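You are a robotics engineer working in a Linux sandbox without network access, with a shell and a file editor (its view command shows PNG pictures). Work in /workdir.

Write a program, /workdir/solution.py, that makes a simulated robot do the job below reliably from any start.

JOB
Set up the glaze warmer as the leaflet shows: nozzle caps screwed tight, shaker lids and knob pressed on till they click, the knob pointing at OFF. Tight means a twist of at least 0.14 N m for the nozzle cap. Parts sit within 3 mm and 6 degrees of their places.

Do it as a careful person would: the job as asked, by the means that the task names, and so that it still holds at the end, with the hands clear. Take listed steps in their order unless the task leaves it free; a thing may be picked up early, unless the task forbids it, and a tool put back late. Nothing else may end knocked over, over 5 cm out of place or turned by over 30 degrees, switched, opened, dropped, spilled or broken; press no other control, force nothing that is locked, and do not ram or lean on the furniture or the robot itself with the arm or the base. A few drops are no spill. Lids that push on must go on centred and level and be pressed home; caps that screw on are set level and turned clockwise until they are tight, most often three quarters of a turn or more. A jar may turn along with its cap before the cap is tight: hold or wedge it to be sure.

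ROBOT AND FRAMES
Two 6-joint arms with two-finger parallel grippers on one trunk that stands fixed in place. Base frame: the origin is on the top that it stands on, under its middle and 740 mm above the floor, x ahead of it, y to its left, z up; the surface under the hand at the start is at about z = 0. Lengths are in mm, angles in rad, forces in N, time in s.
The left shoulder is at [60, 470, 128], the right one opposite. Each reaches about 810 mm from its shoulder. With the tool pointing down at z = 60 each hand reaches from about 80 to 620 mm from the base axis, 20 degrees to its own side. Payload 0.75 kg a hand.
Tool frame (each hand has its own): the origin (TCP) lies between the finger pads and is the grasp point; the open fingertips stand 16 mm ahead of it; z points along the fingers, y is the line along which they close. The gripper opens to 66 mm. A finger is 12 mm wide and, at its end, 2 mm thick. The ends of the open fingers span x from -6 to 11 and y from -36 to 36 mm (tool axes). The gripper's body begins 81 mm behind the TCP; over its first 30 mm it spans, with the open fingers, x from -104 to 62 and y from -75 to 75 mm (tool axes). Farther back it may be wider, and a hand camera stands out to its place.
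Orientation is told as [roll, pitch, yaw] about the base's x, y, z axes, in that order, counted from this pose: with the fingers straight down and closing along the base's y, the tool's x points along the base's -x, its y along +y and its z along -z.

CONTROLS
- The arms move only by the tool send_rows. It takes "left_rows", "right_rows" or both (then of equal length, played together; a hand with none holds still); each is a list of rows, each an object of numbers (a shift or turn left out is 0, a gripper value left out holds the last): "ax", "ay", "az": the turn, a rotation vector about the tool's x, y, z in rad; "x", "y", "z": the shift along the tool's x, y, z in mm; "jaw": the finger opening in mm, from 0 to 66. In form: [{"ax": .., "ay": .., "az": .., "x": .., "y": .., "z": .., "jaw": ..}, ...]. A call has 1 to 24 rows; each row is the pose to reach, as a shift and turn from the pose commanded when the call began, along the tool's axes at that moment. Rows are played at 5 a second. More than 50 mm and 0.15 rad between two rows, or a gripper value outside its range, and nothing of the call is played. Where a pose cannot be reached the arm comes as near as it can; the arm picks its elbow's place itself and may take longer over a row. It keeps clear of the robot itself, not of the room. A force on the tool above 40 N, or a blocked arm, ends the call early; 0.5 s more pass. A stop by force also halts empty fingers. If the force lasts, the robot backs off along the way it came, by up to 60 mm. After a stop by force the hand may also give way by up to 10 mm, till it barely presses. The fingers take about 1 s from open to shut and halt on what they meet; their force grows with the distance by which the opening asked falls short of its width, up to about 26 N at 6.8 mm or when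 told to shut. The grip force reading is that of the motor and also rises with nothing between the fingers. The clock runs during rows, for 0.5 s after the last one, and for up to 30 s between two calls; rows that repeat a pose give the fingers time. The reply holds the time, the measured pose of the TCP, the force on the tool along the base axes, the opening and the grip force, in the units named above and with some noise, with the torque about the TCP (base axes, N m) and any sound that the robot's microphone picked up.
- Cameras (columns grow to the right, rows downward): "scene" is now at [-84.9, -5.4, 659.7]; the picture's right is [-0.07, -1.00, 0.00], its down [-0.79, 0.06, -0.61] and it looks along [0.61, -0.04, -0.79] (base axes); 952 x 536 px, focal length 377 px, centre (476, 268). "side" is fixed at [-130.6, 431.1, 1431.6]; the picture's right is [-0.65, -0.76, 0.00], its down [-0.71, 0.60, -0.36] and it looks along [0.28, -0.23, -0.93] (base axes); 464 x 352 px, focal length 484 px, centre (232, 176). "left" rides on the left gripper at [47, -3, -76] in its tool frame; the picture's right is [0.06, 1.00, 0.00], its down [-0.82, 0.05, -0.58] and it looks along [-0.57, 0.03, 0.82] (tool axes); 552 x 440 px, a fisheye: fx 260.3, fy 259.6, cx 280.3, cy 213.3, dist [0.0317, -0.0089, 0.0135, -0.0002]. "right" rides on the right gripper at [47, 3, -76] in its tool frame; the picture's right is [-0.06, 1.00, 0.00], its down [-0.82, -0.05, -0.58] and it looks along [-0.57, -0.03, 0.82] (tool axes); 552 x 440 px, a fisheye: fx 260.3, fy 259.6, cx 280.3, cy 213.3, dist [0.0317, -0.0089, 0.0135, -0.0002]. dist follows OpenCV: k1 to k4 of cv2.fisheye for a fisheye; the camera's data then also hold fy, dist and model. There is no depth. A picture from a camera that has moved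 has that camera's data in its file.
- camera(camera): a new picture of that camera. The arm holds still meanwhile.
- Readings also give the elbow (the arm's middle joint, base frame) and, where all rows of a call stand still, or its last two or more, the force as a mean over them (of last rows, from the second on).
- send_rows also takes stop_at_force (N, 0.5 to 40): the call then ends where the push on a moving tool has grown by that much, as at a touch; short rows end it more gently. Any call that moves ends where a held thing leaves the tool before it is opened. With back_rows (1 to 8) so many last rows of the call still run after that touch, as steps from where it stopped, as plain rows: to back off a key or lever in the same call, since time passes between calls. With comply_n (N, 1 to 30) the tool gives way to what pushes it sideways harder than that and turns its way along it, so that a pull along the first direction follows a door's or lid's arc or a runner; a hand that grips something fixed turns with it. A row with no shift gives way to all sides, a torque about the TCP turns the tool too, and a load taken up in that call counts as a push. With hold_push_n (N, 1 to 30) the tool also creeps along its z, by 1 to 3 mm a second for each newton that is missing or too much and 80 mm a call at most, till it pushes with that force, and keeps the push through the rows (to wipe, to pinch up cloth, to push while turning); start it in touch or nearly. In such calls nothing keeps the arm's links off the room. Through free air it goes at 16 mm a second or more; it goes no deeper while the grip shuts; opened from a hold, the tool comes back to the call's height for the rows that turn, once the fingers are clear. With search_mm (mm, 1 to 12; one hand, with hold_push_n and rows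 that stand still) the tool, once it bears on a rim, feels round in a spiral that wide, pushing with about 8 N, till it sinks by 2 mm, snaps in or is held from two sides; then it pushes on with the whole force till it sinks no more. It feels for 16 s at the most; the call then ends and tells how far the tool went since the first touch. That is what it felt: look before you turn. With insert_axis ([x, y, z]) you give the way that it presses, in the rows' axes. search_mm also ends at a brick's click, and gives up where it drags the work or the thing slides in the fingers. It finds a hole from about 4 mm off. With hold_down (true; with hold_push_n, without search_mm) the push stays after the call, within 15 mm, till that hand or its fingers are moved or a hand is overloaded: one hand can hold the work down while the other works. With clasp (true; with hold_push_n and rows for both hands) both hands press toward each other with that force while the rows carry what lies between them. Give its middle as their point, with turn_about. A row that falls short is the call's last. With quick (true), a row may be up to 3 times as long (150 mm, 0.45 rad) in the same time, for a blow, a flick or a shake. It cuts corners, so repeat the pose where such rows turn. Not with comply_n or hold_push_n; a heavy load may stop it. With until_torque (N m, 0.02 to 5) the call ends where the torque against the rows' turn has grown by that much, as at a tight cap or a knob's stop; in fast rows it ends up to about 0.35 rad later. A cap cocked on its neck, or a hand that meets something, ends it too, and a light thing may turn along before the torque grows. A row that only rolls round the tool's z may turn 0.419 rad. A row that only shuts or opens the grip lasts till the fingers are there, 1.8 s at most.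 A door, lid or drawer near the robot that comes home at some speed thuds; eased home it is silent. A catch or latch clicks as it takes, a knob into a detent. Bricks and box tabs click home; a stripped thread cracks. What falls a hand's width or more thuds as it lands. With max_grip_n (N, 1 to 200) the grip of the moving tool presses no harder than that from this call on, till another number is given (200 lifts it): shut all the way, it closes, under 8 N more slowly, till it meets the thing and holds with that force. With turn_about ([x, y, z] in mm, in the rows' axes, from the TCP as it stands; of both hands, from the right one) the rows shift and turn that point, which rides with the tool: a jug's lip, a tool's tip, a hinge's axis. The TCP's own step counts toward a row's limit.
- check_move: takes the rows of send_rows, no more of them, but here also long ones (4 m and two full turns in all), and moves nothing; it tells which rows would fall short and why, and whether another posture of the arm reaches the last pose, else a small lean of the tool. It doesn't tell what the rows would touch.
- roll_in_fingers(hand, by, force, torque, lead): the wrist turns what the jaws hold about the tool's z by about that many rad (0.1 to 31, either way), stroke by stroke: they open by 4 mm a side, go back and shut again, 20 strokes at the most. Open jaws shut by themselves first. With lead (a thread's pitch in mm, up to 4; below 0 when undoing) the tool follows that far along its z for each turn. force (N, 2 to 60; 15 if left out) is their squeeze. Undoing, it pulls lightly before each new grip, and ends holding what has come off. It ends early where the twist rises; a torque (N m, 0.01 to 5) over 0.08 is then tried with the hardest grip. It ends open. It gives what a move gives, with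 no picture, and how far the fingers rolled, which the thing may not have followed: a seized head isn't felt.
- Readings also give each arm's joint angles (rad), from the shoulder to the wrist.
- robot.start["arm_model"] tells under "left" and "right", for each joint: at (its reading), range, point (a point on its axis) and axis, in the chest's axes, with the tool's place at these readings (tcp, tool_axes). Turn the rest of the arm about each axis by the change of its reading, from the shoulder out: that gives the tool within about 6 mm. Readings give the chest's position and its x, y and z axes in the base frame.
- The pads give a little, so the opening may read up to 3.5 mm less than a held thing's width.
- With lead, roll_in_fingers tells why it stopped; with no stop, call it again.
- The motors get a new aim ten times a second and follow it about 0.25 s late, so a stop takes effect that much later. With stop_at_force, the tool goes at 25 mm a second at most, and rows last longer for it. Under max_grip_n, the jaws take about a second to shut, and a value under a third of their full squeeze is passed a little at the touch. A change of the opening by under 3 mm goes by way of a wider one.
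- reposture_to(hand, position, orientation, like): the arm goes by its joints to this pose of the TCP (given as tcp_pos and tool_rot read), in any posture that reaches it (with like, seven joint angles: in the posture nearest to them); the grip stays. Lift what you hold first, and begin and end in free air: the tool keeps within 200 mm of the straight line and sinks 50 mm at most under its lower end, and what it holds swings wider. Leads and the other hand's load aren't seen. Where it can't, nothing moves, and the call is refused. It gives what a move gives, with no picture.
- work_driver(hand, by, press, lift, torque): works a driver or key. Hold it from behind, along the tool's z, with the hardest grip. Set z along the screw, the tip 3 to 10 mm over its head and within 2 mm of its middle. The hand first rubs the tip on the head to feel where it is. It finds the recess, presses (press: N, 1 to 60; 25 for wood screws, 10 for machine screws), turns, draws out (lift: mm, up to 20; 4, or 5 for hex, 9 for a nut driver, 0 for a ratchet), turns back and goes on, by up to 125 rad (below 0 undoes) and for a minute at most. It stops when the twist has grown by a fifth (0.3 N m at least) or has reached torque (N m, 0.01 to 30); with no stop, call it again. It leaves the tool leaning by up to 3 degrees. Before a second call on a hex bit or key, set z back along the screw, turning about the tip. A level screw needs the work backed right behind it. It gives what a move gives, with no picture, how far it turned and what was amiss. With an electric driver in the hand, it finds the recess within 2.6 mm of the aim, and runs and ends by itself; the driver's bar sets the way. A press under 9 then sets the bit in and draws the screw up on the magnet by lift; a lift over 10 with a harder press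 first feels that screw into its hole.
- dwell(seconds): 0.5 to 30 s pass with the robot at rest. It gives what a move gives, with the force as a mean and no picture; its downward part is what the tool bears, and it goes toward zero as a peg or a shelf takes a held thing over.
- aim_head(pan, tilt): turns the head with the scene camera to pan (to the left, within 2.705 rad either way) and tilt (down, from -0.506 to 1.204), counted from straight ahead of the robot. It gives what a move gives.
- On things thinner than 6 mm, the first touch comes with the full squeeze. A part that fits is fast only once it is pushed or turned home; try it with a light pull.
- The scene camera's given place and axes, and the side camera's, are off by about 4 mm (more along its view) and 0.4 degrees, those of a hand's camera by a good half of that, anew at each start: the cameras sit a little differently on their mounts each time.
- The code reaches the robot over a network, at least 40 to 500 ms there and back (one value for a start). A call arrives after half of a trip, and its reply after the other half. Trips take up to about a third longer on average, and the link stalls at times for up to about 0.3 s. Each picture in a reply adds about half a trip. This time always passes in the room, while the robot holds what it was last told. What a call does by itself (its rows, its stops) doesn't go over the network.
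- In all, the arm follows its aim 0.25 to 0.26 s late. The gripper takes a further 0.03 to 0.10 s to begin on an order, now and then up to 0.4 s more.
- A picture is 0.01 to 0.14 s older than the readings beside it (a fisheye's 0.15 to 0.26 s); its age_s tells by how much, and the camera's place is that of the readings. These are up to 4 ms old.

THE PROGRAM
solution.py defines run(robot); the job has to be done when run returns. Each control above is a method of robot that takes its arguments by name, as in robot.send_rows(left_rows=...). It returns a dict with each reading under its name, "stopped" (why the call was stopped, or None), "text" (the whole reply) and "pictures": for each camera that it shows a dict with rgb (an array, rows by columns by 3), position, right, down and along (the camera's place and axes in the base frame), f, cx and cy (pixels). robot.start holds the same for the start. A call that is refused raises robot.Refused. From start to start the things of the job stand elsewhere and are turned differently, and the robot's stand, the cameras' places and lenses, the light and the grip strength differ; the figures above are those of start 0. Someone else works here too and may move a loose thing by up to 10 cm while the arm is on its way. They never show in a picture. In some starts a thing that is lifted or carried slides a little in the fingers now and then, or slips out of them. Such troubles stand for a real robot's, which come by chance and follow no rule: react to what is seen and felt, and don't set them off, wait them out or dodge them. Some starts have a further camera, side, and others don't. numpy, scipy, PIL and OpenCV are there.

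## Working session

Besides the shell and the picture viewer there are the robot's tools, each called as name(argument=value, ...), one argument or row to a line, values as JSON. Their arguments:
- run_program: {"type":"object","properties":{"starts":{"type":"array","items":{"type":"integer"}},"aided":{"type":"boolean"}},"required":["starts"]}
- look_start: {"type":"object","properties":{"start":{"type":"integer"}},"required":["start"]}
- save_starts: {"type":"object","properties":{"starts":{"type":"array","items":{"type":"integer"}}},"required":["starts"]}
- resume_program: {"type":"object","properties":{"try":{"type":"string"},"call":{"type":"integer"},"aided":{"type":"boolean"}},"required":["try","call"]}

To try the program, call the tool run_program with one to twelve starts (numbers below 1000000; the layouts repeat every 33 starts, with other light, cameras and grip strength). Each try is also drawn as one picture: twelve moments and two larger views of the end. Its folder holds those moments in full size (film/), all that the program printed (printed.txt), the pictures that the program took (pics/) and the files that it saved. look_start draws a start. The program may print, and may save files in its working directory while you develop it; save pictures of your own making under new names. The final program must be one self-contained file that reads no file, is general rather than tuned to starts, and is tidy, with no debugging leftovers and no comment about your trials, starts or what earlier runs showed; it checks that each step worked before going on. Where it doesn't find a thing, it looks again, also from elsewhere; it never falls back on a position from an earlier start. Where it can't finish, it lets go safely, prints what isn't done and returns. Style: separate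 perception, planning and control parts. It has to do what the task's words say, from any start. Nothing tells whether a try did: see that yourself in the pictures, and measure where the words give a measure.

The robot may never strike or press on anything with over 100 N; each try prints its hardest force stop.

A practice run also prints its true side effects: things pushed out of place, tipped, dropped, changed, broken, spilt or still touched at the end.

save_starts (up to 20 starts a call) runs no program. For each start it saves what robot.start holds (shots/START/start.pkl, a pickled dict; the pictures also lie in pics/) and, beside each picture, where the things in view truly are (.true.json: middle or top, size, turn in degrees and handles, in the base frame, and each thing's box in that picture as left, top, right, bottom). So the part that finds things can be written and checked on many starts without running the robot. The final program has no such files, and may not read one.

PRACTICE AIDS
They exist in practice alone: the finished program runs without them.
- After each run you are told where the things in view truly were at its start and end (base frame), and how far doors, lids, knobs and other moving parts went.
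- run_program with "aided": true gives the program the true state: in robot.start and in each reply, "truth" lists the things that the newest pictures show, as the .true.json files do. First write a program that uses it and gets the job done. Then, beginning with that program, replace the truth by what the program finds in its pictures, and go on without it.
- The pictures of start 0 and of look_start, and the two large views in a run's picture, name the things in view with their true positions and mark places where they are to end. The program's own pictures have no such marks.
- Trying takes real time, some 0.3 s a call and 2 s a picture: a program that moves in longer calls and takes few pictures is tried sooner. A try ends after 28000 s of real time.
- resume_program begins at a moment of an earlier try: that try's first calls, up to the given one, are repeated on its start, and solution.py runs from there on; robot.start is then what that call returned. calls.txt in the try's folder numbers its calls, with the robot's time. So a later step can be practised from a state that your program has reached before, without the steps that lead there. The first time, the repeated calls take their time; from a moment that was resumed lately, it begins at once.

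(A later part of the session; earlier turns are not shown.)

```bash
cd /workdir && wc -l src/*.py dev/*.py && ls dev/worlds
```

```text
   296 src/a_geometry.py
    54 src/b_colours.py
   225 src/b_models.py
   279 src/c_picture.py
   193 src/d_world.py
   345 src/e_search.py
   220 src/f_eyes.py
   390 src/g_plan.py
   145 src/h_control.py
   347 src/i_job.py
    53 dev/ba1.py
    68 dev/ba2.py
    13 dev/ba3.py
   139 dev/ba4.py
    43 dev/boxcam.py
     2 dev/cachew.py
    43 dev/colours.py
    43 dev/det.py
    10 dev/ed.py
    24 dev/exp.py
    27 dev/exp005.py
    34 dev/fing.py
    21 dev/gmm.py
    38 dev/hold.py
    41 dev/hook.py
    28 dev/joints.py
    22 dev/lib.py
     7 dev/make.py
    50 dev/mock.py
    12 dev/mont.py
    66 dev/pshapes.py
    18 dev/t.py
    15 dev/truth.py
    27 dev/view.py
    27 dev/zoom.py
  3365 total
0.pkl
1.pkl
19.pkl
6.pkl
7.pkl
```

```bash
cd /workdir && cat src/g_plan.py
```

```text
# ======================================================================================
# Planning: clearance, grips, stop-overs and routes
# ======================================================================================

class Cloud:
    """Points on a moving shape, in clusters so that far ones can be skipped."""

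    def __init__(self, points, count):
        seeds = farthest_apart(points, count)
        groups = [points[cdist(points, seeds).argmin(1) == k] for k in range(len(seeds))]
        self.points = np.array([np.resize(group, (max(map(len, groups)), 3)) for group in groups], np.float32)
        self.middles = (self.points.min(1) + self.points.max(1)) / 2
        self.radii = length(self.points - self.middles[:, None]).max(1)


@functools.cache
def finger_cloud(gap):
    tip, root = FINGER_SOLIDS
    points = np.r_[tip.corners, tip.points[tip.points[:, 2] > -36], farthest_apart(root.points, 30)] + Y * gap / 2
    return Cloud(np.r_[points, points * [1, -1, 1]], 12)


@functools.cache
def load_cloud(kind):
    return Cloud(kind.outside, 6)


GRIPPER_CLOUD = Cloud(np.vstack([box_points(box, 17) for box in GRIPPER_BOXES]), 24)
FAR = 25.0


class Room:
    """Tells how far one arm and its load keep from everything else, up to FAR."""

    def __init__(self, world, hand, without=()):
        self.hand, other = hand, world.other(hand)
        self.obstacles = [(world.warmer.pose, box) for box in ROOM_BOUNDS]
        self.obstacles += [(thing.pose, box) for thing in (world.warmer, world.leaflet, *world.standing())
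                           if thing not in without for box in thing.kind.bounds]
        self.obstacles += [(other.tool, (*box, 0)) for box in (*GRIPPER_BOXES, (-28, 28, -58, 58, -82, 16))]
        self.obstacles += [(pose(position=middle), (-radius, radius) * 3 + (radius,))
                           for middle, radius in zip(other.link_balls(other.joints)[8:], other.LINK_RADII[8:])]
        posts = sorted(ROBOT_POSTS, key=lambda post: post[1] * hand.chain.shoulder[1])
        self.obstacles += [(np.eye(4), (x - r, x + r, y - r, y + r, 0, top, r)) for x, y, r, top in posts]
        self.own_foot = sum(post[1] * hand.chain.shoulder[1] > 0 for post in posts)

    def gaps(self, cloud, poses):
        """The distance of a cloud from each obstacle (columns) for each pose (rows)."""
        result = np.full((len(poses), len(self.obstacles)), FAR)
        middles = carry(poses, cloud.middles)
        for column, (frame, box) in enumerate(self.obstacles):
            back = inverse(frame)
            rows, groups = np.nonzero(box_distance(carry(back, middles), box) < cloud.radii + FAR)
            if len(rows):
                points = carry((back @ poses[rows]).astype(np.float32), cloud.points[groups])
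                np.minimum.at(result[:, column], rows, box_distance(points, np.float32(box)).min(1))
        return result

    def body_gap(self, tools, joints):
        """The least distance of the gripper's body and of the arm, for each pose."""
        balls = self.hand.link_balls(joints)
        links = [(box_distance(carry(inverse(frame), balls), box) - self.hand.LINK_RADII).min(1)
                 for frame, box in self.obstacles[:-self.own_foot]]
        return np.minimum(np.min(links, axis=0), self.gaps(GRIPPER_CLOUD, tools).min(1))

    def least_gap(self, joints, opening):
        """The least distance of the whole arm and its load, for each posture."""
        hand, tools = self.hand, self.hand.tool_at(joints)
        least = np.minimum(self.body_gap(tools, joints), self.gaps(finger_cloud(round(opening)), tools).min(1))
        return np.minimum(least, self.gaps(load_cloud(hand.load.kind), tools @ hand.hold).min(1)) if hand.load else least


def within_reach(hand, tool, pivot=PINCH):
    """Joint angles for a tool pose; where it is out of reach, the tool leans outward about `pivot`."""
    point = carry(tool, pivot)
    sideways = unit(cross(point - hand.chain.shoulder, Z))
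    leans = turn(np.outer(np.linspace(0, 1, 40) ** 1.6 * 1.2, sideways))
    joints = hand.joints_for(pose(leans, point - leans @ point) @ tool)
    if abs(joints[0, 5]) > 2.5:
        joints[:, 5] = joints[0, 5] + wrapped(joints[:, 5] - joints[0, 5])
    slack = hand.chain.slack(joints * [1, 1, 1, 1, 1, 0])
    return np.clip(joints[np.minimum(slack, 0).argmax()], hand.chain.LOW, hand.chain.HIGH)


def straight(hand, start, end, pivot=PINCH):
    """Postures that take the tool from one pose to another, with `pivot` on a straight line."""
    start, end = (tool @ pose(position=pivot) for tool in (start, end))
    twist = twist_between(start, end)
    count = int(max(length(twist[3:]) / 12, length(twist[:3]) / 0.15)) + 1
    path = np.array([within_reach(hand, twisted(start, twist * k / count) @ pose(position=-pivot), pivot)
                     for k in range(count + 1)])
    path[:, 5] = np.clip(np.unwrap(path[:, 5]), hand.chain.LOW[5], hand.chain.HIGH[5])
    return path


def finely(path, step=0.04):
    return np.vstack([path[:1]] + [np.linspace(a, b, int(abs((b - a) * [1, 1, 1, 0.6, 0.6, 0.3]).max() / step) + 2)[1:]
                                   for a, b in zip(path, path[1:])])


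PARKED = np.array([0.0, -0.45, 1.55, 0.0, 1.75, 0.0])
# Shoulder, elbow, forearm roll and wrist pitch for swinging the arm round: held high, and drawn in.
RAISED, TUCKED = [-0.1, 1.2, 0, 1.85], [-0.75, 1.9, 0, 1.75]


def route(world, hand, goal, opening):
    """A path of postures to the goal that keeps as low as is safe, or None if all would hit something."""
    room, ends = Room(world, hand), np.array([hand.joints, goal])
    tools, best, least_lack = hand.tool_at(ends), None, np.inf
    at_ends = np.maximum(room.least_gap(ends, opening), [-np.inf, 0])
    rises = [straight(hand, tool, shifted(tool, Z * max(340 - tool[2, 3], 1))) for tool in tools]
    for rise, end in zip(rises, ends):
        rise[:, 5] = np.clip(rise[:, 5] - rise[0, 5] + end[5], hand.chain.LOW[5], hand.chain.HIGH[5])
        rise[0] = end
    for swung, height in itertools.product((None, RAISED, TUCKED), range(min(int(tools[:, 2, 3].min()), 340), 370, 30)):
        up, down = (rise[:1 + max(int((height - tool[2, 3]) / 12), 0)] for rise, tool in zip(rises, tools))
        detour = [np.r_[q[0], swung, (up[-1, 5] + down[-1, 5]) / 2] for q in (up[-1], down[-1]) if swung]
        path = finely(np.array([*up, *detour, *down[::-1]]))
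        places, gaps = hand.chain.forward(path)[:, :3, 3], room.least_gap(path, opening)
        wanted = np.min([gap - 3 + 0.3 * np.maximum(length(places - place) - 10, 0)
                         for gap, place in zip(at_ends, places[[0, -1]])], axis=0)
        lack = (np.minimum(wanted, 20) - gaps).max()
        if lack < least_lack - 1 and (gaps > np.minimum(wanted, 0) - 3).all():
            best, least_lack = path, lack
        if least_lack <= 0:
            break
    return best


def viewpoint(world, hand, target, distance):
    """A free posture in which a hand's camera has the target well above the fingertips, or None."""
    room, offset = Room(world, hand), (target - hand.chain.shoulder) * [1, 1, 0]
    sight = hand.mount[:3, 3] + distance * unit([-0.2, 0, 1])
    for lean in np.clip((length(offset) - 200) / 448, -0.3, 0.3) + np.array([0, -0.2, 0.2, -0.4, -0.6]):
        rotation = about(2, heading(offset)) @ about(1, -lean) @ DOWN
        joints = within_reach(hand, pose(rotation, target - rotation @ sight), sight)
        wrist = hand.chain.links(joints)[2][-1]
        if (wrist - hand.chain.shoulder) @ unit(offset) > 70 and room.least_gap(joints[None], FULL_GAP)[0] > 20:
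            return joints
    return None


def stand_off(room, tool, distance):
    """The tool's pose drawn back along its fingers, by `distance` or as far as there is room."""
    poses = tool @ pose(position=np.outer([1, 0.75, 0.5], -distance * Z))
    joints = np.array([within_reach(room.hand, drawn) for drawn in poses])
    return poses[np.minimum(room.body_gap(room.hand.tool_at(joints), joints), 10).argmax()]


def best_opening(room, tool, width):
    """How wide the fingers had best open round a part, between its neighbours."""
    openings = [min(width + extra, FULL_GAP) for extra in (22, 16, 12, 9)]
    return min(openings, key=lambda gap: crowding(
        np.maximum(room.gaps(finger_cloud(round(gap)), tool[None]), 0.5), 8).sum() - 0.1 * gap)


def turning(hand, tool, centre, angle, sink=0.0):
    """Postures that turn the tool clockwise about the upright through `centre`, by `angle` or as far as
    the joints go, and the angle that they cover."""
    shares = np.linspace(0, 1, int(abs(angle) / 0.08) + 2)
    path = hand.joints_for(np.array([shifted(turned_about(tool, -angle * share * Z, centre), -sink * share * Z)
                                     for share in shares]))
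    path[:, 5] = np.unwrap(np.r_[hand.joints[5], path[:, 5]])[1:]
    slack = hand.chain.slack(path)
    count = np.argmax(np.r_[slack < min(slack[0], 0.03) - 0.01, True])
    return np.clip(path[:count], hand.chain.LOW, hand.chain.HIGH), angle * shares[count - 1]


@dataclass(eq=False)
class Stop:
    """A pose at which a part is taken or left.  It is let go in the pose `arrival` if that differs,
    and comes straight down over the last `depth`, best with the wrist wound back by `wind`."""
    pose: np.ndarray
    arrival: np.ndarray = None
    depth: float = 6.0
    cost: float = 0.0
    strictness: float = 1.0
    wind: float = 0.0


@dataclass(eq=False)
class Transfer:
    """One hand takes a part with the tool at `grip` in the part's frame and leaves it at `stop` with
    the tool at `release`."""
    hand: Hand
    grip: np.ndarray
    width: float
    stop: Stop
    release: np.ndarray
    cost: float


class Planner:
    """Finds the cheapest way of getting a part to its seat, if need be by setting it down on the way
    to stand it up or to pass it to the other hand."""
    STOP_COST = 9.0

    def __init__(self, world, part):
        self.world, self.part, self.kind = world, part, part.kind
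        holders = [hand for hand in world.hands if hand.load is part]
        choices = [Grip(inverse(hand.hold), hand.gap + 1.5, 0) for hand in holders] or self.kind.grips
        self.rooms = [Room(world, hand, without=[part]) for hand in holders or world.hands]
        self.grips = self.kind.spins[:, None] @ np.array([grip.pose for grip in choices])
        self.widths, self.penalties = np.array([(grip.width, grip.cost / 2) for grip in choices]).T

    def grip_costs(self, room, stops, taking):
        """The cost of each grip at each stop, indexed by stop, spin and grip."""
        hand = room.hand
        places = np.array([stop.pose if taking or stop.arrival is None else stop.arrival for stop in stops])
        tools = places[:, None, None] @ self.grips
        costs = np.full(tools.shape[:3], np.inf)
        index = np.array(np.nonzero((tools[..., 2, 2] < -0.45) & (abs(tools[..., 2, 1]) < 0.55)))
        index = index[:, hand.chain.slack(hand.chain.solve(tools[tuple(index)])) > -0.4]
        tools = tools[tuple(index)]
        if not len(tools):
            return costs
        depth = np.array([stop.depth for stop in stops])[index[0]]
        joints, above = hand.joints_for(tools, 1), hand.joints_for(shifted(tools, np.outer(depth + 4, Z)), 1)
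        slack = np.minimum(hand.chain.slack(joints), hand.chain.slack(above))
        keep = (slack > 0.02) & (abs(joints[:, 5]) < 2.7)
        index, tools, joints, slack = index[:, keep], tools[keep], joints[keep], slack[keep]
        strictness, wind = np.array([(stop.strictness, stop.wind) for stop in stops])[index[0]].T
        lean, camera_low = np.arccos(-tools[:, 2, 2].clip(-1, 1)), np.maximum(-tools[:, 2, 0], 0)
        total = strictness * ((lean / 0.6) ** 2 + camera_low ** 2) + (tools[:, 2, 1] / 0.25) ** 2 \
            + 4 * np.maximum(1 - slack / 0.35, 0) ** 2 + 2 * np.maximum(1 - joints[:, 2], 0) ** 2 \
            + 0.05 * (hand.chain.sense * joints[:, 5] + wind) ** 2 + 0.3 * joints[:, 3] ** 2
        total += crowding(room.body_gap(tools, joints) - 2, 14)
        for width in np.unique(self.widths):
            same = np.flatnonzero((self.widths[index[2]] == width) & np.isfinite(total))
            total[same] += crowding(room.gaps(finger_cloud(round(width + 9)), tools[same]), 8).sum(1)
        costs[tuple(index)] = total
        return costs + self.penalties

    def spots(self, count):
        """Level places with room all round, spread over the table, with a cost for each."""
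        places = lattice(np.arange(110, 520, 20), np.arange(-520, 521, 20), [0])
        rim = (self.kind.radius * 0.6 + 14) * about(2, np.arange(8) * np.pi / 4)[:, 0]
        ground = self.world.ground(places[:, None] + rim)
        places[:, 2] = ground[:, 0]
        places = places[(np.ptp(ground, axis=1) == 0) & (ground[:, 0] <= BOARD_TOP)]
        free = np.min([box_distance(carry(inverse(frame), places * [1, 1, 0] + 15 * Z), box)
                       for frame, box in self.rooms[0].obstacles if frame is not self.world.warmer.pose or box[5] > BOARD_TOP], axis=0)
        free -= self.kind.radius * 0.6
        spots = []
        while len(spots) < count and free.max() > 22:
            best = (np.minimum(free, 60) - 0.04 * abs(places[:, 1])).argmax()
            spots.append((places[best], 3 * max(1 - free[best] / 60, 0)))
            free[length(places - places[best]) < 75] = -1e3
        return spots

    def stopovers(self, thorough):
        """Poses in which the part can be set down on the way: upright, and if `thorough` also lying."""
        kind, stops = self.kind, []
        for place, cost in self.spots(14):
            for rest in kind.rests[:2 if thorough and not kind.squat else 1]:
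                turns = 8 if rest[2, 2] < 0.99 else max(12 // kind.folds, 1)
                for rotation in about(2, np.arange(turns) * np.pi / (4 if rest[2, 2] < 0.99 else 6)) @ rest:
                    stops.append(Stop(self.world.lowered(kind, pose(rotation, place - rotation @ kind.centre)), cost=cost))
            if thorough and kind.squat:
                for upright, axis in itertools.product(stops[-turns::2], about(2, np.arange(6) * np.pi / 3)[:, 0]):
                    arrival = self.world.lowered(kind, turned_about(upright.pose, axis * 28 * DEG, place))
                    stops.append(Stop(upright.pose, arrival, cost=cost + 2))
        return stops

    def transfer(self, goal):
        """The first transfer of the best sequence, or None if there is none."""
        best = None
        for depth in range(3):
            if best is None or best.cost > depth * self.STOP_COST + 3:
                stops = self.stopovers(thorough=depth > 1) if depth else []
                best = self._cheapest([Stop(squared(self.part)), *stops, goal]) or best
        return best

    def onward(self, goal=None):
        """The transfer for a part that is already held: to the goal if that is easy, else to the table."""
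        transfer = goal and self._easiest([goal])
        if transfer and transfer.cost < 2 * self.STOP_COST:
            return transfer
        hanging = about(2, np.arange(4) * np.pi / 2) @ DOWN @ self.rooms[0].hand.hold[:3, :3]
        stops = self.stopovers(thorough=True)
        stops += [Stop(self.world.lowered(self.kind, pose(rotation, place - rotation @ self.kind.centre)), cost=cost + 20)
                  for place, cost in self.spots(14) for rotation in hanging]
        return self._easiest(stops) or transfer

    def _easiest(self, stops):
        costs = self.grip_costs(self.rooms[0], stops, False)[..., 0] + [[stop.cost] for stop in stops]
        if not np.isfinite(costs.min()):
            return None
        target, spin = np.unravel_index(costs.argmin(), costs.shape)
        stop = stops[target]
        left = (stop.pose if stop.arrival is None else stop.arrival) @ self.grips[spin, 0]
        return Transfer(self.rooms[0].hand, self.grips[0, 0], self.widths[0], stop, left, costs.min())

    def _cheapest(self, stops):
        taking = np.array([self.grip_costs(room, stops[:-1], True) for room in self.rooms])
        leaving = np.array([self.grip_costs(room, stops[1:], False) for room in self.rooms])
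        legs = taking.min(2)[:, :, None] + leaving.min(2)[:, None]
        tolls = np.array([stop.cost + self.STOP_COST for stop in stops[1:-1]] + [0])
        onward = np.r_[np.full(len(stops) - 2, np.inf), 0]
        for _ in range(2):
            onward[:-1] = (legs.min((0, 3)) + tolls + onward).min(1)[1:]
        totals = legs[:, 0] + (tolls + onward)[:, None]
        if not np.isfinite(totals.min()):
            return None
        side, target, grip = np.unravel_index(totals.argmin(), totals.shape)
        stop = stops[target + 1]
        taken = stops[0].pose @ self.grips[taking[side, 0, :, grip].argmin(), grip]
        left = (stop.pose if stop.arrival is None else stop.arrival) @ self.grips[leaving[side, target, :, grip].argmin(), grip]
        return Transfer(self.world.hands[side], inverse(self.part.pose) @ taken, self.widths[grip], stop, left, totals.min())


def crowding(gaps, comfortable):
    return np.where(gaps > 0.3, 4 * np.maximum(1 - gaps / comfortable, 0) ** 2, np.inf)


def squared(part):
    """A part's pose; a round one is spun about its axis till its y axis is level."""
    return part.pose @ pose(about(2, heading(-part.pose[2]))) if part.kind.folds == ROUND else part.pose


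# ======================================================================================
# Planning: the leaflet's steps
# ======================================================================================

@dataclass(eq=False)
class Gate:
    """An opening that a part's foot meets `height` above its seat and is tried into by `stroke`.  With
    a `slant` (slopes along the part's x and y) one side goes in first and is pushed against the wall."""
    height: float
    stroke: float
    slant: tuple = (0, 0)

    def way_in(self, kind, seated, shoulder):
        """The part's poses from just above the opening into it."""
        sides = np.sign(self.slant) * np.sign((shoulder - seated[:3, 3]) @ seated[:3, :2])
        outward, rim = seated[:3, :2] @ sides, shifted(seated, self.height * Z)
        tilted = turned_about(rim, cross(Z, seated[:3, :2] @ (sides * self.slant)), rim[:3, 3])
        tilted = shifted(tilted, np.dot(self.slant, kind.bounds[0, [1, 3]]) * Z)
        steps = ((4, -3), (-5, -3), (-5, 2.5)) if any(self.slant) else ((4, 0),)
        return [shifted(tilted, up * Z + out * outward) for up, out in steps] + [shifted(rim, 2 * outward - self.stroke * Z)]


@dataclass(eq=False)
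class Seat:
    """Where a part belongs: at `offset` in its host's frame.  `part` is the one that sits there, and
    `done` tells that it is fast and has been seen in its place."""
    label: str
    kind: Kind
    host: Thing
    offset: np.ndarray
    gates: list
    part: Thing = None
    done: bool = False

    @property
    def depth(self):
        return self.gates[0].height

    @property
    def pose(self):
        entry = self.host.pose @ shifted(self.offset, self.depth * Z)
        return pose(about(2, heading(entry[:3, 0])), entry[:3, 3] - self.depth * Z)

    def stop(self):
        strictness = {CAP: 30, THERMOMETER: 1}.get(self.kind, 4)
        return Stop(self.pose, depth=self.depth, strictness=strictness, wind=2.6 * (self.kind is CAP))

    def nearest(self, place):
        return nearest_spin(self.kind, self.pose, place)

    def foot_heights(self, place):
        """How far the points round the part's foot lie above their places."""
        return carry(place, self.kind.shell[self.kind.shell[:, 2] < 0.5])[:, 2] - self.pose[2, 3]


def seats_of(world):
    """The seats in the leaflet's order."""
    part = {thing.kind: thing for thing in world.parts}
    warmer, plate = world.warmer, part[PLATE]
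    return [
        Seat("water insert", INSERT, warmer, pose(about(2, -np.pi / 2), (42.1, 0, 34)), [Gate(58, 12, (0, 0.16))]),
        Seat("well plate", PLATE, part[INSERT], pose(position=52 * Z), [Gate(34, 11, (0, 0.22)), Gate(8.6, 8, (0.055, 0))]),
        Seat("thermometer", THERMOMETER, plate, pose(position=(88.7, 0, -38)), [Gate(42, 9)]),
        *[Seat(kind.name, kind, plate, pose(position=(x, 0, -48)), [Gate(52, 8)]) for kind, x in zip(BOTTLES, WELLS)],
        *[Seat(f"cap of the {kind.name}", CAP, part[kind], pose(position=111 * Z), [Gate(7, 7)]) for kind in BOTTLES],
        *[Seat(kind.name, kind, warmer, pose(position=ring), [Gate(11, 7)]) for kind, ring in zip(SHAKERS, RINGS)],
        *[Seat(f"lid of the {kind.name}", LID, part[kind], pose(position=52 * Z), [Gate(8, 7)]) for kind in SHAKERS],
        Seat("heat knob", KNOB, warmer, pose(about(2, np.pi), SHAFT + 2 * Z), [Gate(10, 7)])]
```

```bash
cd /workdir && cat src/h_control.py; cat dev/exp.py dev/hook.py dev/mock.py dev/make.py
```

```text
# ======================================================================================
# Control: moving an arm
# ======================================================================================

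class Setback(Exception):
    """Something didn't go as planned; the step is taken up again from what can be seen."""


class Friction:
    """How far each joint's command has to lead for the joint to move: a sag under the arm's weight,
    plus or minus a dead zone.  A Kalman filter per joint follows how both differ from the usual."""
    WIDTHS = np.array([3, 17, 7, 5.5, 5, 5.5]) * 1e-3

    def __init__(self):
        self.state = np.zeros((6, 2))
        self.covariance = np.tile(np.diag([0.3, 0.2]) ** 2, (6, 1, 1))

    def lead(self, joints, directions):
        outward = np.sin(joints[1] + Chain.CRANK)
        sag = np.array([0, -13 - 19 * outward, -5, 0, -1, 0]) * 1e-3 + self.WIDTHS * self.state[:, 0]
        return sag + directions * self.WIDTHS * ([1, 0.76 + 0.41 * outward, 1, 1, 1, 1] + self.state[:, 1])

    def forget(self, share):
        self.covariance += share * np.diag([0.25, 0.08]) ** 2

    def observe(self, joints, directions, command):
        """Learns from where the joints came to rest; a direction of 0 stands for one that is unknown."""
        surplus = np.clip((command - joints - self.lead(joints, directions)) / self.WIDTHS, -1, 1)
        for joint in np.flatnonzero(directions):
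            row = np.array([1, directions[joint]])
            gain = self.covariance[joint] @ row / (row @ self.covariance[joint] @ row + 0.08 ** 2)
            self.state[joint] = np.clip(self.state[joint] + gain * surplus[joint], [-3, -0.6], [3, 0.8])
            self.covariance[joint] -= np.outer(gain, row @ self.covariance[joint])


class Arm:
    """Drives one hand along paths of joint angles, making up for the friction of its joints."""
    STIFFNESS = np.array([43, 250, 240, 10.4, 37, 10.4])     # N m per rad
    ROW_FIELDS = ("x", "y", "z", "ax", "ay", "az", "jaw")

    def __init__(self, drives, hand):
        self.drives, self.hand, self.chain = drives, hand, hand.chain
        self.friction = Friction()
        self.command, self.anchored = hand.joints.copy(), False

    def anchor(self):
        """Rows count from the pose last commanded; this makes that pose known again without moving the arm."""
        command = self.hand.joints + self.friction.lead(self.hand.joints, 0)
        tool = self.chain.forward(command)
        with contextlib.suppress(Setback):
            self.drives.call("reposture_to", hand=self.hand.name, position=tool[:3, 3].tolist(),
                             orientation=Rotation.from_matrix(tool[:3, :3] @ DOWN).as_euler("xyz").tolist(),
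                             like=np.insert(command, 2, 0).tolist())
            self.command, self.anchored = command, True

    def send(self, commands, jaw=None, **options):
        """Plays joint commands as rows, with further rows between those that lie too far apart."""
        rows = [self.command]
        for command in np.clip(commands, self.chain.LOW - 0.03, self.chain.HIGH + 0.02):
            step = twist_between(self.chain.forward(rows[-1]), self.chain.forward(command))
            count = int(max(length(step[3:]) / 48.5, length(step[:3]) / 0.146)) + 1
            rows += list(np.linspace(rows[-1], command, count + 1)[1:])
        for batch in np.array_split(np.array(rows[1:]), (len(rows) + 22) // 24):
            moves = inverse(self.chain.forward(self.command)) @ self.chain.forward(batch)
            values = [np.r_[move[:3, 3], turn_vector(move[:3, :3]), [] if jaw is None else [jaw]] for move in moves]
            named = [dict(zip(self.ROW_FIELDS, row.tolist())) for row in values]
            self.drives.call("send_rows", **{f"{self.hand.name}_rows": named}, **options)
            self.command = batch[-1]

    def _paced(self, path, speed):
        """Postures along a path, one for each row: gently away, at `speed` mm a row, and gently in."""
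        path = finely(np.vstack([self.hand.joints, path]), 0.01)
        tools = self.chain.forward(path)
        twists = np.array([twist_between(a, b) for a, b in zip(tools, tools[1:])])
        steps = np.maximum(length(twists[:, 3:]), 310 * length(twists[:, :3])) + 1e-6
        covered = np.cumsum(steps) - steps / 2
        times = np.r_[0, np.cumsum(steps / np.minimum(speed, 6 + 0.8 * np.minimum(covered, steps.sum() - covered)))]
        rows = np.linspace(0, times[-1], int(np.ceil(times[-1])) + 1)
        return np.array([np.interp(rows, times, angles) for angles in path.T]).T

    def _leading(self, postures):
        """The commands under which the joints pass through these postures, and the way that each joint
        last turns (0 where it turns too little to tell)."""
        commands, last, run = [self.command], postures[0], np.zeros(6)
        for posture in postures[1:]:
            step = np.where(abs(posture - last) > 0.0005, posture - last, 0)
            commands.append(np.where(step, posture + self.friction.lead(posture, np.sign(step)), commands[-1]))
            last, run = last + step, np.where(step * run < 0, step, run + step)
        return commands[1:], np.sign(run) * (abs(run) > 0.004)

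    def _follow(self, postures, free, **options):
        commands, directions = self._leading(postures)
        self.send(commands + commands[-1:], **options)
        self.friction.forget(0.05 + min(2 * length((postures[-1] - postures[0])[1:5]), 1))
        #D note('  mv', self.hand.name[0], len(postures), 'dq', (postures[-1]-postures[0])*1e3, 'miss', (self.hand.joints-postures[-1])*1e3, 'lead', (self.command-self.hand.joints)*1e3, 'F%.0f' % length(np.array(DEV.last[self.hand.name+'_force'])))
        if free:
            self.friction.observe(self.hand.joints, directions, self.command)
            self.anchored &= abs(self.hand.joints - postures[-1]).max() < 0.04

    def move(self, path, speed=44, free=True, **options):
        """Follows a path of postures.  In `free` air the friction is learnt from how the joints end."""
        if not self.anchored:
            self.anchor()
        self._follow(self._paced(path, speed), free, **options)

    def run_up(self, start, goal):
        """Comes to a posture with every joint in motion, which ends more exactly than a small step would."""
        start = goal - np.where(goal < start, -1, 1) * np.maximum(abs(goal - start), 0.005)
        self._follow([*self._paced([start], 14), start, goal], free=True)

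    def press(self, force):
        """Bears down on what the tool touches, with this force in N."""
        joints = self.hand.joints
        rates = self.chain.jacobian(joints, carry(self.chain.forward(joints), PINCH))[5] / 1000
        leads = -force * rates / self.STIFFNESS
        self.send([joints + leads + self.friction.lead(joints, np.clip(leads / 0.003, -1, 1))] * 2)

    def grip(self, gap, force=200):
        self.send([self.command] * 2, gap, max_grip_n=force)
        self.friction.forget(1)


class Drives:
    """Passes calls on to the robot, keeps the hands' readings up to date, and counts the clicks heard."""

    def __init__(self, robot, world):
        self.robot, self.clicks = robot, 0
        self.arms = {hand: Arm(self, hand) for hand in world.hands}

    def call(self, name, **arguments):
        try:
            reply = getattr(self.robot, name)(**arguments)
        except self.robot.Refused as refusal:
            raise Setback(f"refused: {refusal}") from refusal
        self.clicks += any(sound in str(reply.get("heard")) for sound in ("snap", "click"))
        for hand, arm in self.arms.items():
            if f"{hand.name}_tcp_pos" in reply:
                hand.read(reply)
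            if reply["stopped"]:
                arm.command, arm.anchored = hand.joints.copy(), False
        if reply["stopped"]:
            raise Setback(reply["stopped"])
        return reply
def wanted(seat):
    back=seat.kind in (INSERT,PLATE,THERMOMETER) or 'pandan' in seat.label or 'straw' in seat.label
    return back if DEV.start in (8,13,10) else seat.kind in (*SHAKERS,KNOB,LID)
def screw(s,seat):
    hand,arm,place=s.hand,s.arm,seat.pose; h=hand.name; total=0; fine='pandan' in seat.label
    def st(tag): note(' TURN',tag,'%.2f'%total,'lag %.1f'%((arm.command-hand.joints)[5]*1e3*hand.chain.sense),'q5 %.3f'%(hand.joints[5]*hand.chain.sense),'twist %.2f'%hand.twist,'F',DEV.last[h+'_force'],'gap',hand.gap,DEV.last[h+'_gripper_force'])
    force=(8 if DEV.start==8 else 13 if DEV.start==13 else 200) if fine else (200 if DEV.start==8 else 13)
    arm.grip(0,force); extra=0
    for i in range(40):
        small=fine and total>4.1
        cap=s.watch(seat) if not small or i%5==0 else hand.tool@hand.hold
        upright=shifted(nearest_spin(CAP,place,cap),(cap[2,3]-place[2,3])*Z)
        path,angle=turning(hand,upright@inverse(hand.hold),place[:3,3],1.4,sink=2)
        if angle<0.2: s.wind_back(seat); arm.grip(0,force); st('regrip'); continue
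        if small: path,angle=turning(hand,upright@inverse(hand.hold),place[:3,3],.1,sink=1)
        q=hand.tool
        try: arm.move(path,speed=30,free=False,**({} if fine else {'until_torque':0.2})); stop=None
        except Setback as e: stop=str(e)
        total+=-twist_between(q,hand.tool)[2]; st(stop)
        if stop and not fine or small and (arm.command-hand.joints)[5]*hand.chain.sense>0.016: extra+=1
        if extra>=(6 if fine else 2) or total>8: break
    arm.send([arm.command]*5); st('rest'); s.watch(seat)
    return True
Worker.screw=screw

# ---------------- development hook
import pickle,time,traceback,builtins,os
cv2.setNumThreads(1)
np.set_printoptions(precision=1,suppress=True,linewidth=250,floatmode='fixed')
UN=np.r_[DEG,DEG,DEG,1,1,1]
class DEV: log=[]; snaps=[]; clock=0; t0=time.time(); out=None; truth={}; start=None; n=0; npic=0; wait=0; job=None
def note(*a):
    if DEV.out: builtins.print(f'{DEV.n} {DEV.clock:.0f}',*a,file=DEV.out,flush=True)
def print(*a): note('PRINT',*a); builtins.print(*a)
class Proxy:
    def __init__(s,r): s.r=r; s.start=r.start; s.Refused=r.Refused
    def __getattr__(s,n):
        def f(**k):
            t=time.time(); r=getattr(s.r,n)(**k); DEV.wait+=time.time()-t; DEV.n+=1; DEV.clock=r.get('clock',DEV.clock); DEV.npic+=bool(r['pictures'])
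            DEV.log.append((n,k,{**r,'pictures':{c:{a:b for a,b in d.items() if a!='rgb'} for c,d in r['pictures'].items()}})); DEV.last=r
            extra=[l for l in r['text'].split('\n') if l and not l.startswith(('clock','left_','right_','chest','head pan','taken','left joints allow','right joints allow','stops so far','hardest press','stopped in'))]
            if extra: note('TEXT',n,' | '.join(extra))
            return r
        return f
def true_of(part):
    W=DEV.job.world; c=[t for t in DEV.last.get('truth',[]) if t['name'].split()[-1]==part.kind.name.split()[-1]]
    if not c or DEV.origin is None: return ''
    me=carry(inverse(W.warmer.pose),part.centre); t=min(c,key=lambda t:length(me+DEV.origin-t['centre']))
    return f"{part.kind.name} true {np.subtract(t['centre'],DEV.origin)} tilt {t['tilt']} yaw {t['yaw']} est-true {me+DEV.origin-t['centre']} tilt {tilt_of(part.pose)/DEG:.1f}"
_look=Eyes.look
def look(s,hand,focus=(),**k):
    p=_look(s,hand,focus,**k); W=s.world
    if hand.load: hand.load.pose=hand.tool@hand.hold
    for x in ([hand.load] if hand.load else focus): note('   pic',DEV.npic,true_of(x))
    DEV.snaps.append(dict(n=DEV.n,npic=DEV.npic,cam=hand.name,pose=p.pose,doubt=p.doubt,joints=hand.joints,gap=hand.gap,hold=hand.hold,seized=hand.seized,mount=hand.mount,warmer=W.warmer.pose,leaflet=W.leaflet.pose,load=W.parts.index(hand.load) if hand.load else None,focus=[W.parts.index(x) for x in focus],parts=[(x.pose,x.known,x.seated,x.doubt) for x in W.parts]))
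    return p
Eyes.look=look
def run(robot):
    DEV.out=open('notes.txt','w'); DEV.start=STARTS.get(tuple(robot.start['left_tcp_pos']))
    pl=[t['centre'] for t in robot.start.get('truth',[]) if t['name']=='well plate']; DEV.origin=np.array([pl[0][0]-45,pl[0][1]-285,0]) if pl else None
    DEV.log.append(('start',{},{**robot.start,'pictures':{c:{a:b for a,b in d.items() if a!='rgb'} for c,d in robot.start['pictures'].items()}}))
    try: DEV.job=Job(Proxy(robot)); DEV.job.run()
    except Exception: print(traceback.format_exc()[-900:])
    finally:
        pickle.dump((DEV.log,DEV.snaps),open('log.pkl','wb')); print(f'real {time.time()-DEV.t0:.0f} waiting {DEV.wait:.0f} calls {DEV.n} pics {DEV.npic} clock {DEV.clock}')
"""kinematic dry run of the job on cached worlds: python3 dev/mock.py layout.. (V=1 for all notes)"""
import glob,sys,pickle,time,os,traceback
exec(compile(''.join(open(f).read() for f in sorted(glob.glob('/workdir/src/*.py'))).replace('#D ',''),'/workdir/solution.py','exec'))
np.set_printoptions(precision=1,suppress=True,linewidth=250,floatmode='fixed'); UN=np.r_[DEG,DEG,DEG,1,1,1]
class DEV: last=None
def wanted(s): return True
def note(*a):
    if os.environ.get('V') or a[0]=='PLAN' and (os.environ.get('P') or not isinstance(a[3],str) or float(a[4].split()[1])>6) or a[0]==' route' and float(a[2].split()[1])<-3 and os.environ.get('P'): print('%.0f'%R.t,*a)
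class Mock:
    class Refused(Exception): pass
    def __init__(s,start):
        s.start=start; s.W=World(start); s.q={h.name:h.joints for h in s.W.hands}; s.c=dict(s.q); s.gap={'left':66,'right':66}; s.t=0; s.n=0; s.pics=0; s.turn=0; s.F=Friction()
    def reply(s,**k):
        r={'stopped':None,**k}; s.n+=1; s.t+=.75
        for h in s.W.hands:
            n=h.name; T=h.chain.forward(s.q[n]); r.update({n+'_tcp_pos':T[:3,3],n+'_tool_rot':Rotation.from_matrix(T[:3,:3]@DOWN).as_euler('xyz'),n+'_joint angles':np.insert(s.q[n],2,0),n+'_finger_gap':s.gap[n],n+'_torque':np.zeros(3),n+'_force':np.zeros(3)})
        DEV.last=r; return r
    def aim_head(s,**k): return s.reply()
    def reposture_to(s,hand,like,**k): s.c[hand]=np.delete(like,2); return s.reply()
    def send_rows(s,**k):
        for h in s.W.hands:
            n=h.name; rows=k.get(n+'_rows',[]); T=h.chain.forward(s.c[n]); assert len(rows)<=24
            for r in rows:
                s.t+=.2; c=h.chain.solve(T@pose(turn(np.array([r['ax'],r['ay'],r['az']])),(r['x'],r['y'],r['z'])))
                if abs(c-s.c[n]).max()>.45: print('JUMP',c*10,s.c[n]*10)
                load=J.world.hands[n=='right'].load
                if 'until_torque' in k: s.turn+=abs(c-s.c[n])[5]
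                s.c[n]=c; s.q[n]=np.clip(s.q[n],c-s.F.lead(c,1),c-s.F.lead(c,-1))
                if 'jaw' in r: s.gap[n]=r['jaw'] or s.width-1
                if s.turn>5.24: s.turn=0; return s.reply(stopped='torque')
        return s.reply(**({'heard':'snap'} if any(f.name=='press' for f in traceback.extract_stack()) else {}))
_sz=Worker.seize
def seize(s,part,width,*a,**k): R.width=width; return _sz(s,part,width,*a,**k)
Worker.seize=seize
def look(s,hand,focus=()):
    R.pics+=1; R.t+=1
    for p in s.world.parts: p.support=.9
    return 1
def overview(s):
    W=s.world
    if not W.warmer.known:
        W.warmer.pose,W.leaflet.pose,ps=cache; W.warmer.known=W.leaflet.known=True
    return 1
def search(s,*a):
    for p,q in zip(s.world.parts,cache[2]):
        if not p.known: p.pose,p.known=q,True
def confirm(s,hand,part,place): part.pose=place; part.seated=True; return look(s,hand)
Eyes.look,Eyes.overview,Eyes.search,Eyes.confirm=look,overview,search,confirm
for k in sys.argv[1:]:
    cache=pickle.load(open(f'/workdir/dev/worlds/{k}.pkl','rb')); R=Mock(pickle.load(open(f'/workdir/shots/{k}/start.pkl','rb'))); J=Job(R); t=time.time(); print('==',k); J.run(); print('sim %.0f calls %d pics %d cpu %.0f'%(R.t,R.n,R.pics,time.time()-t))
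import glob,re,sys,pickle,json,os
s=''.join(open(f).read() for f in sorted(glob.glob('/workdir/src/*.py')))
if sys.argv[1:]:
    if not os.path.exists('/workdir/dev/starts.txt'): open('/workdir/dev/starts.txt','w').write(repr({tuple(pickle.load(open(f'/workdir/shots/{k}/start.pkl','rb'))['left_tcp_pos']):k for k in range(40)}))
    s=s.replace('#D ','')+'\nSTARTS='+open('/workdir/dev/starts.txt').read()+open('/workdir/dev/hook.py').read()+open('/workdir/dev/exp.py').read()
else: s=re.sub(r'(?m)^ *#D .*\n','',s)
open('/workdir/solution.py','w').write(s); compile(s,'solution.py','exec'); print(len(s.split('\n')),'lines')
```

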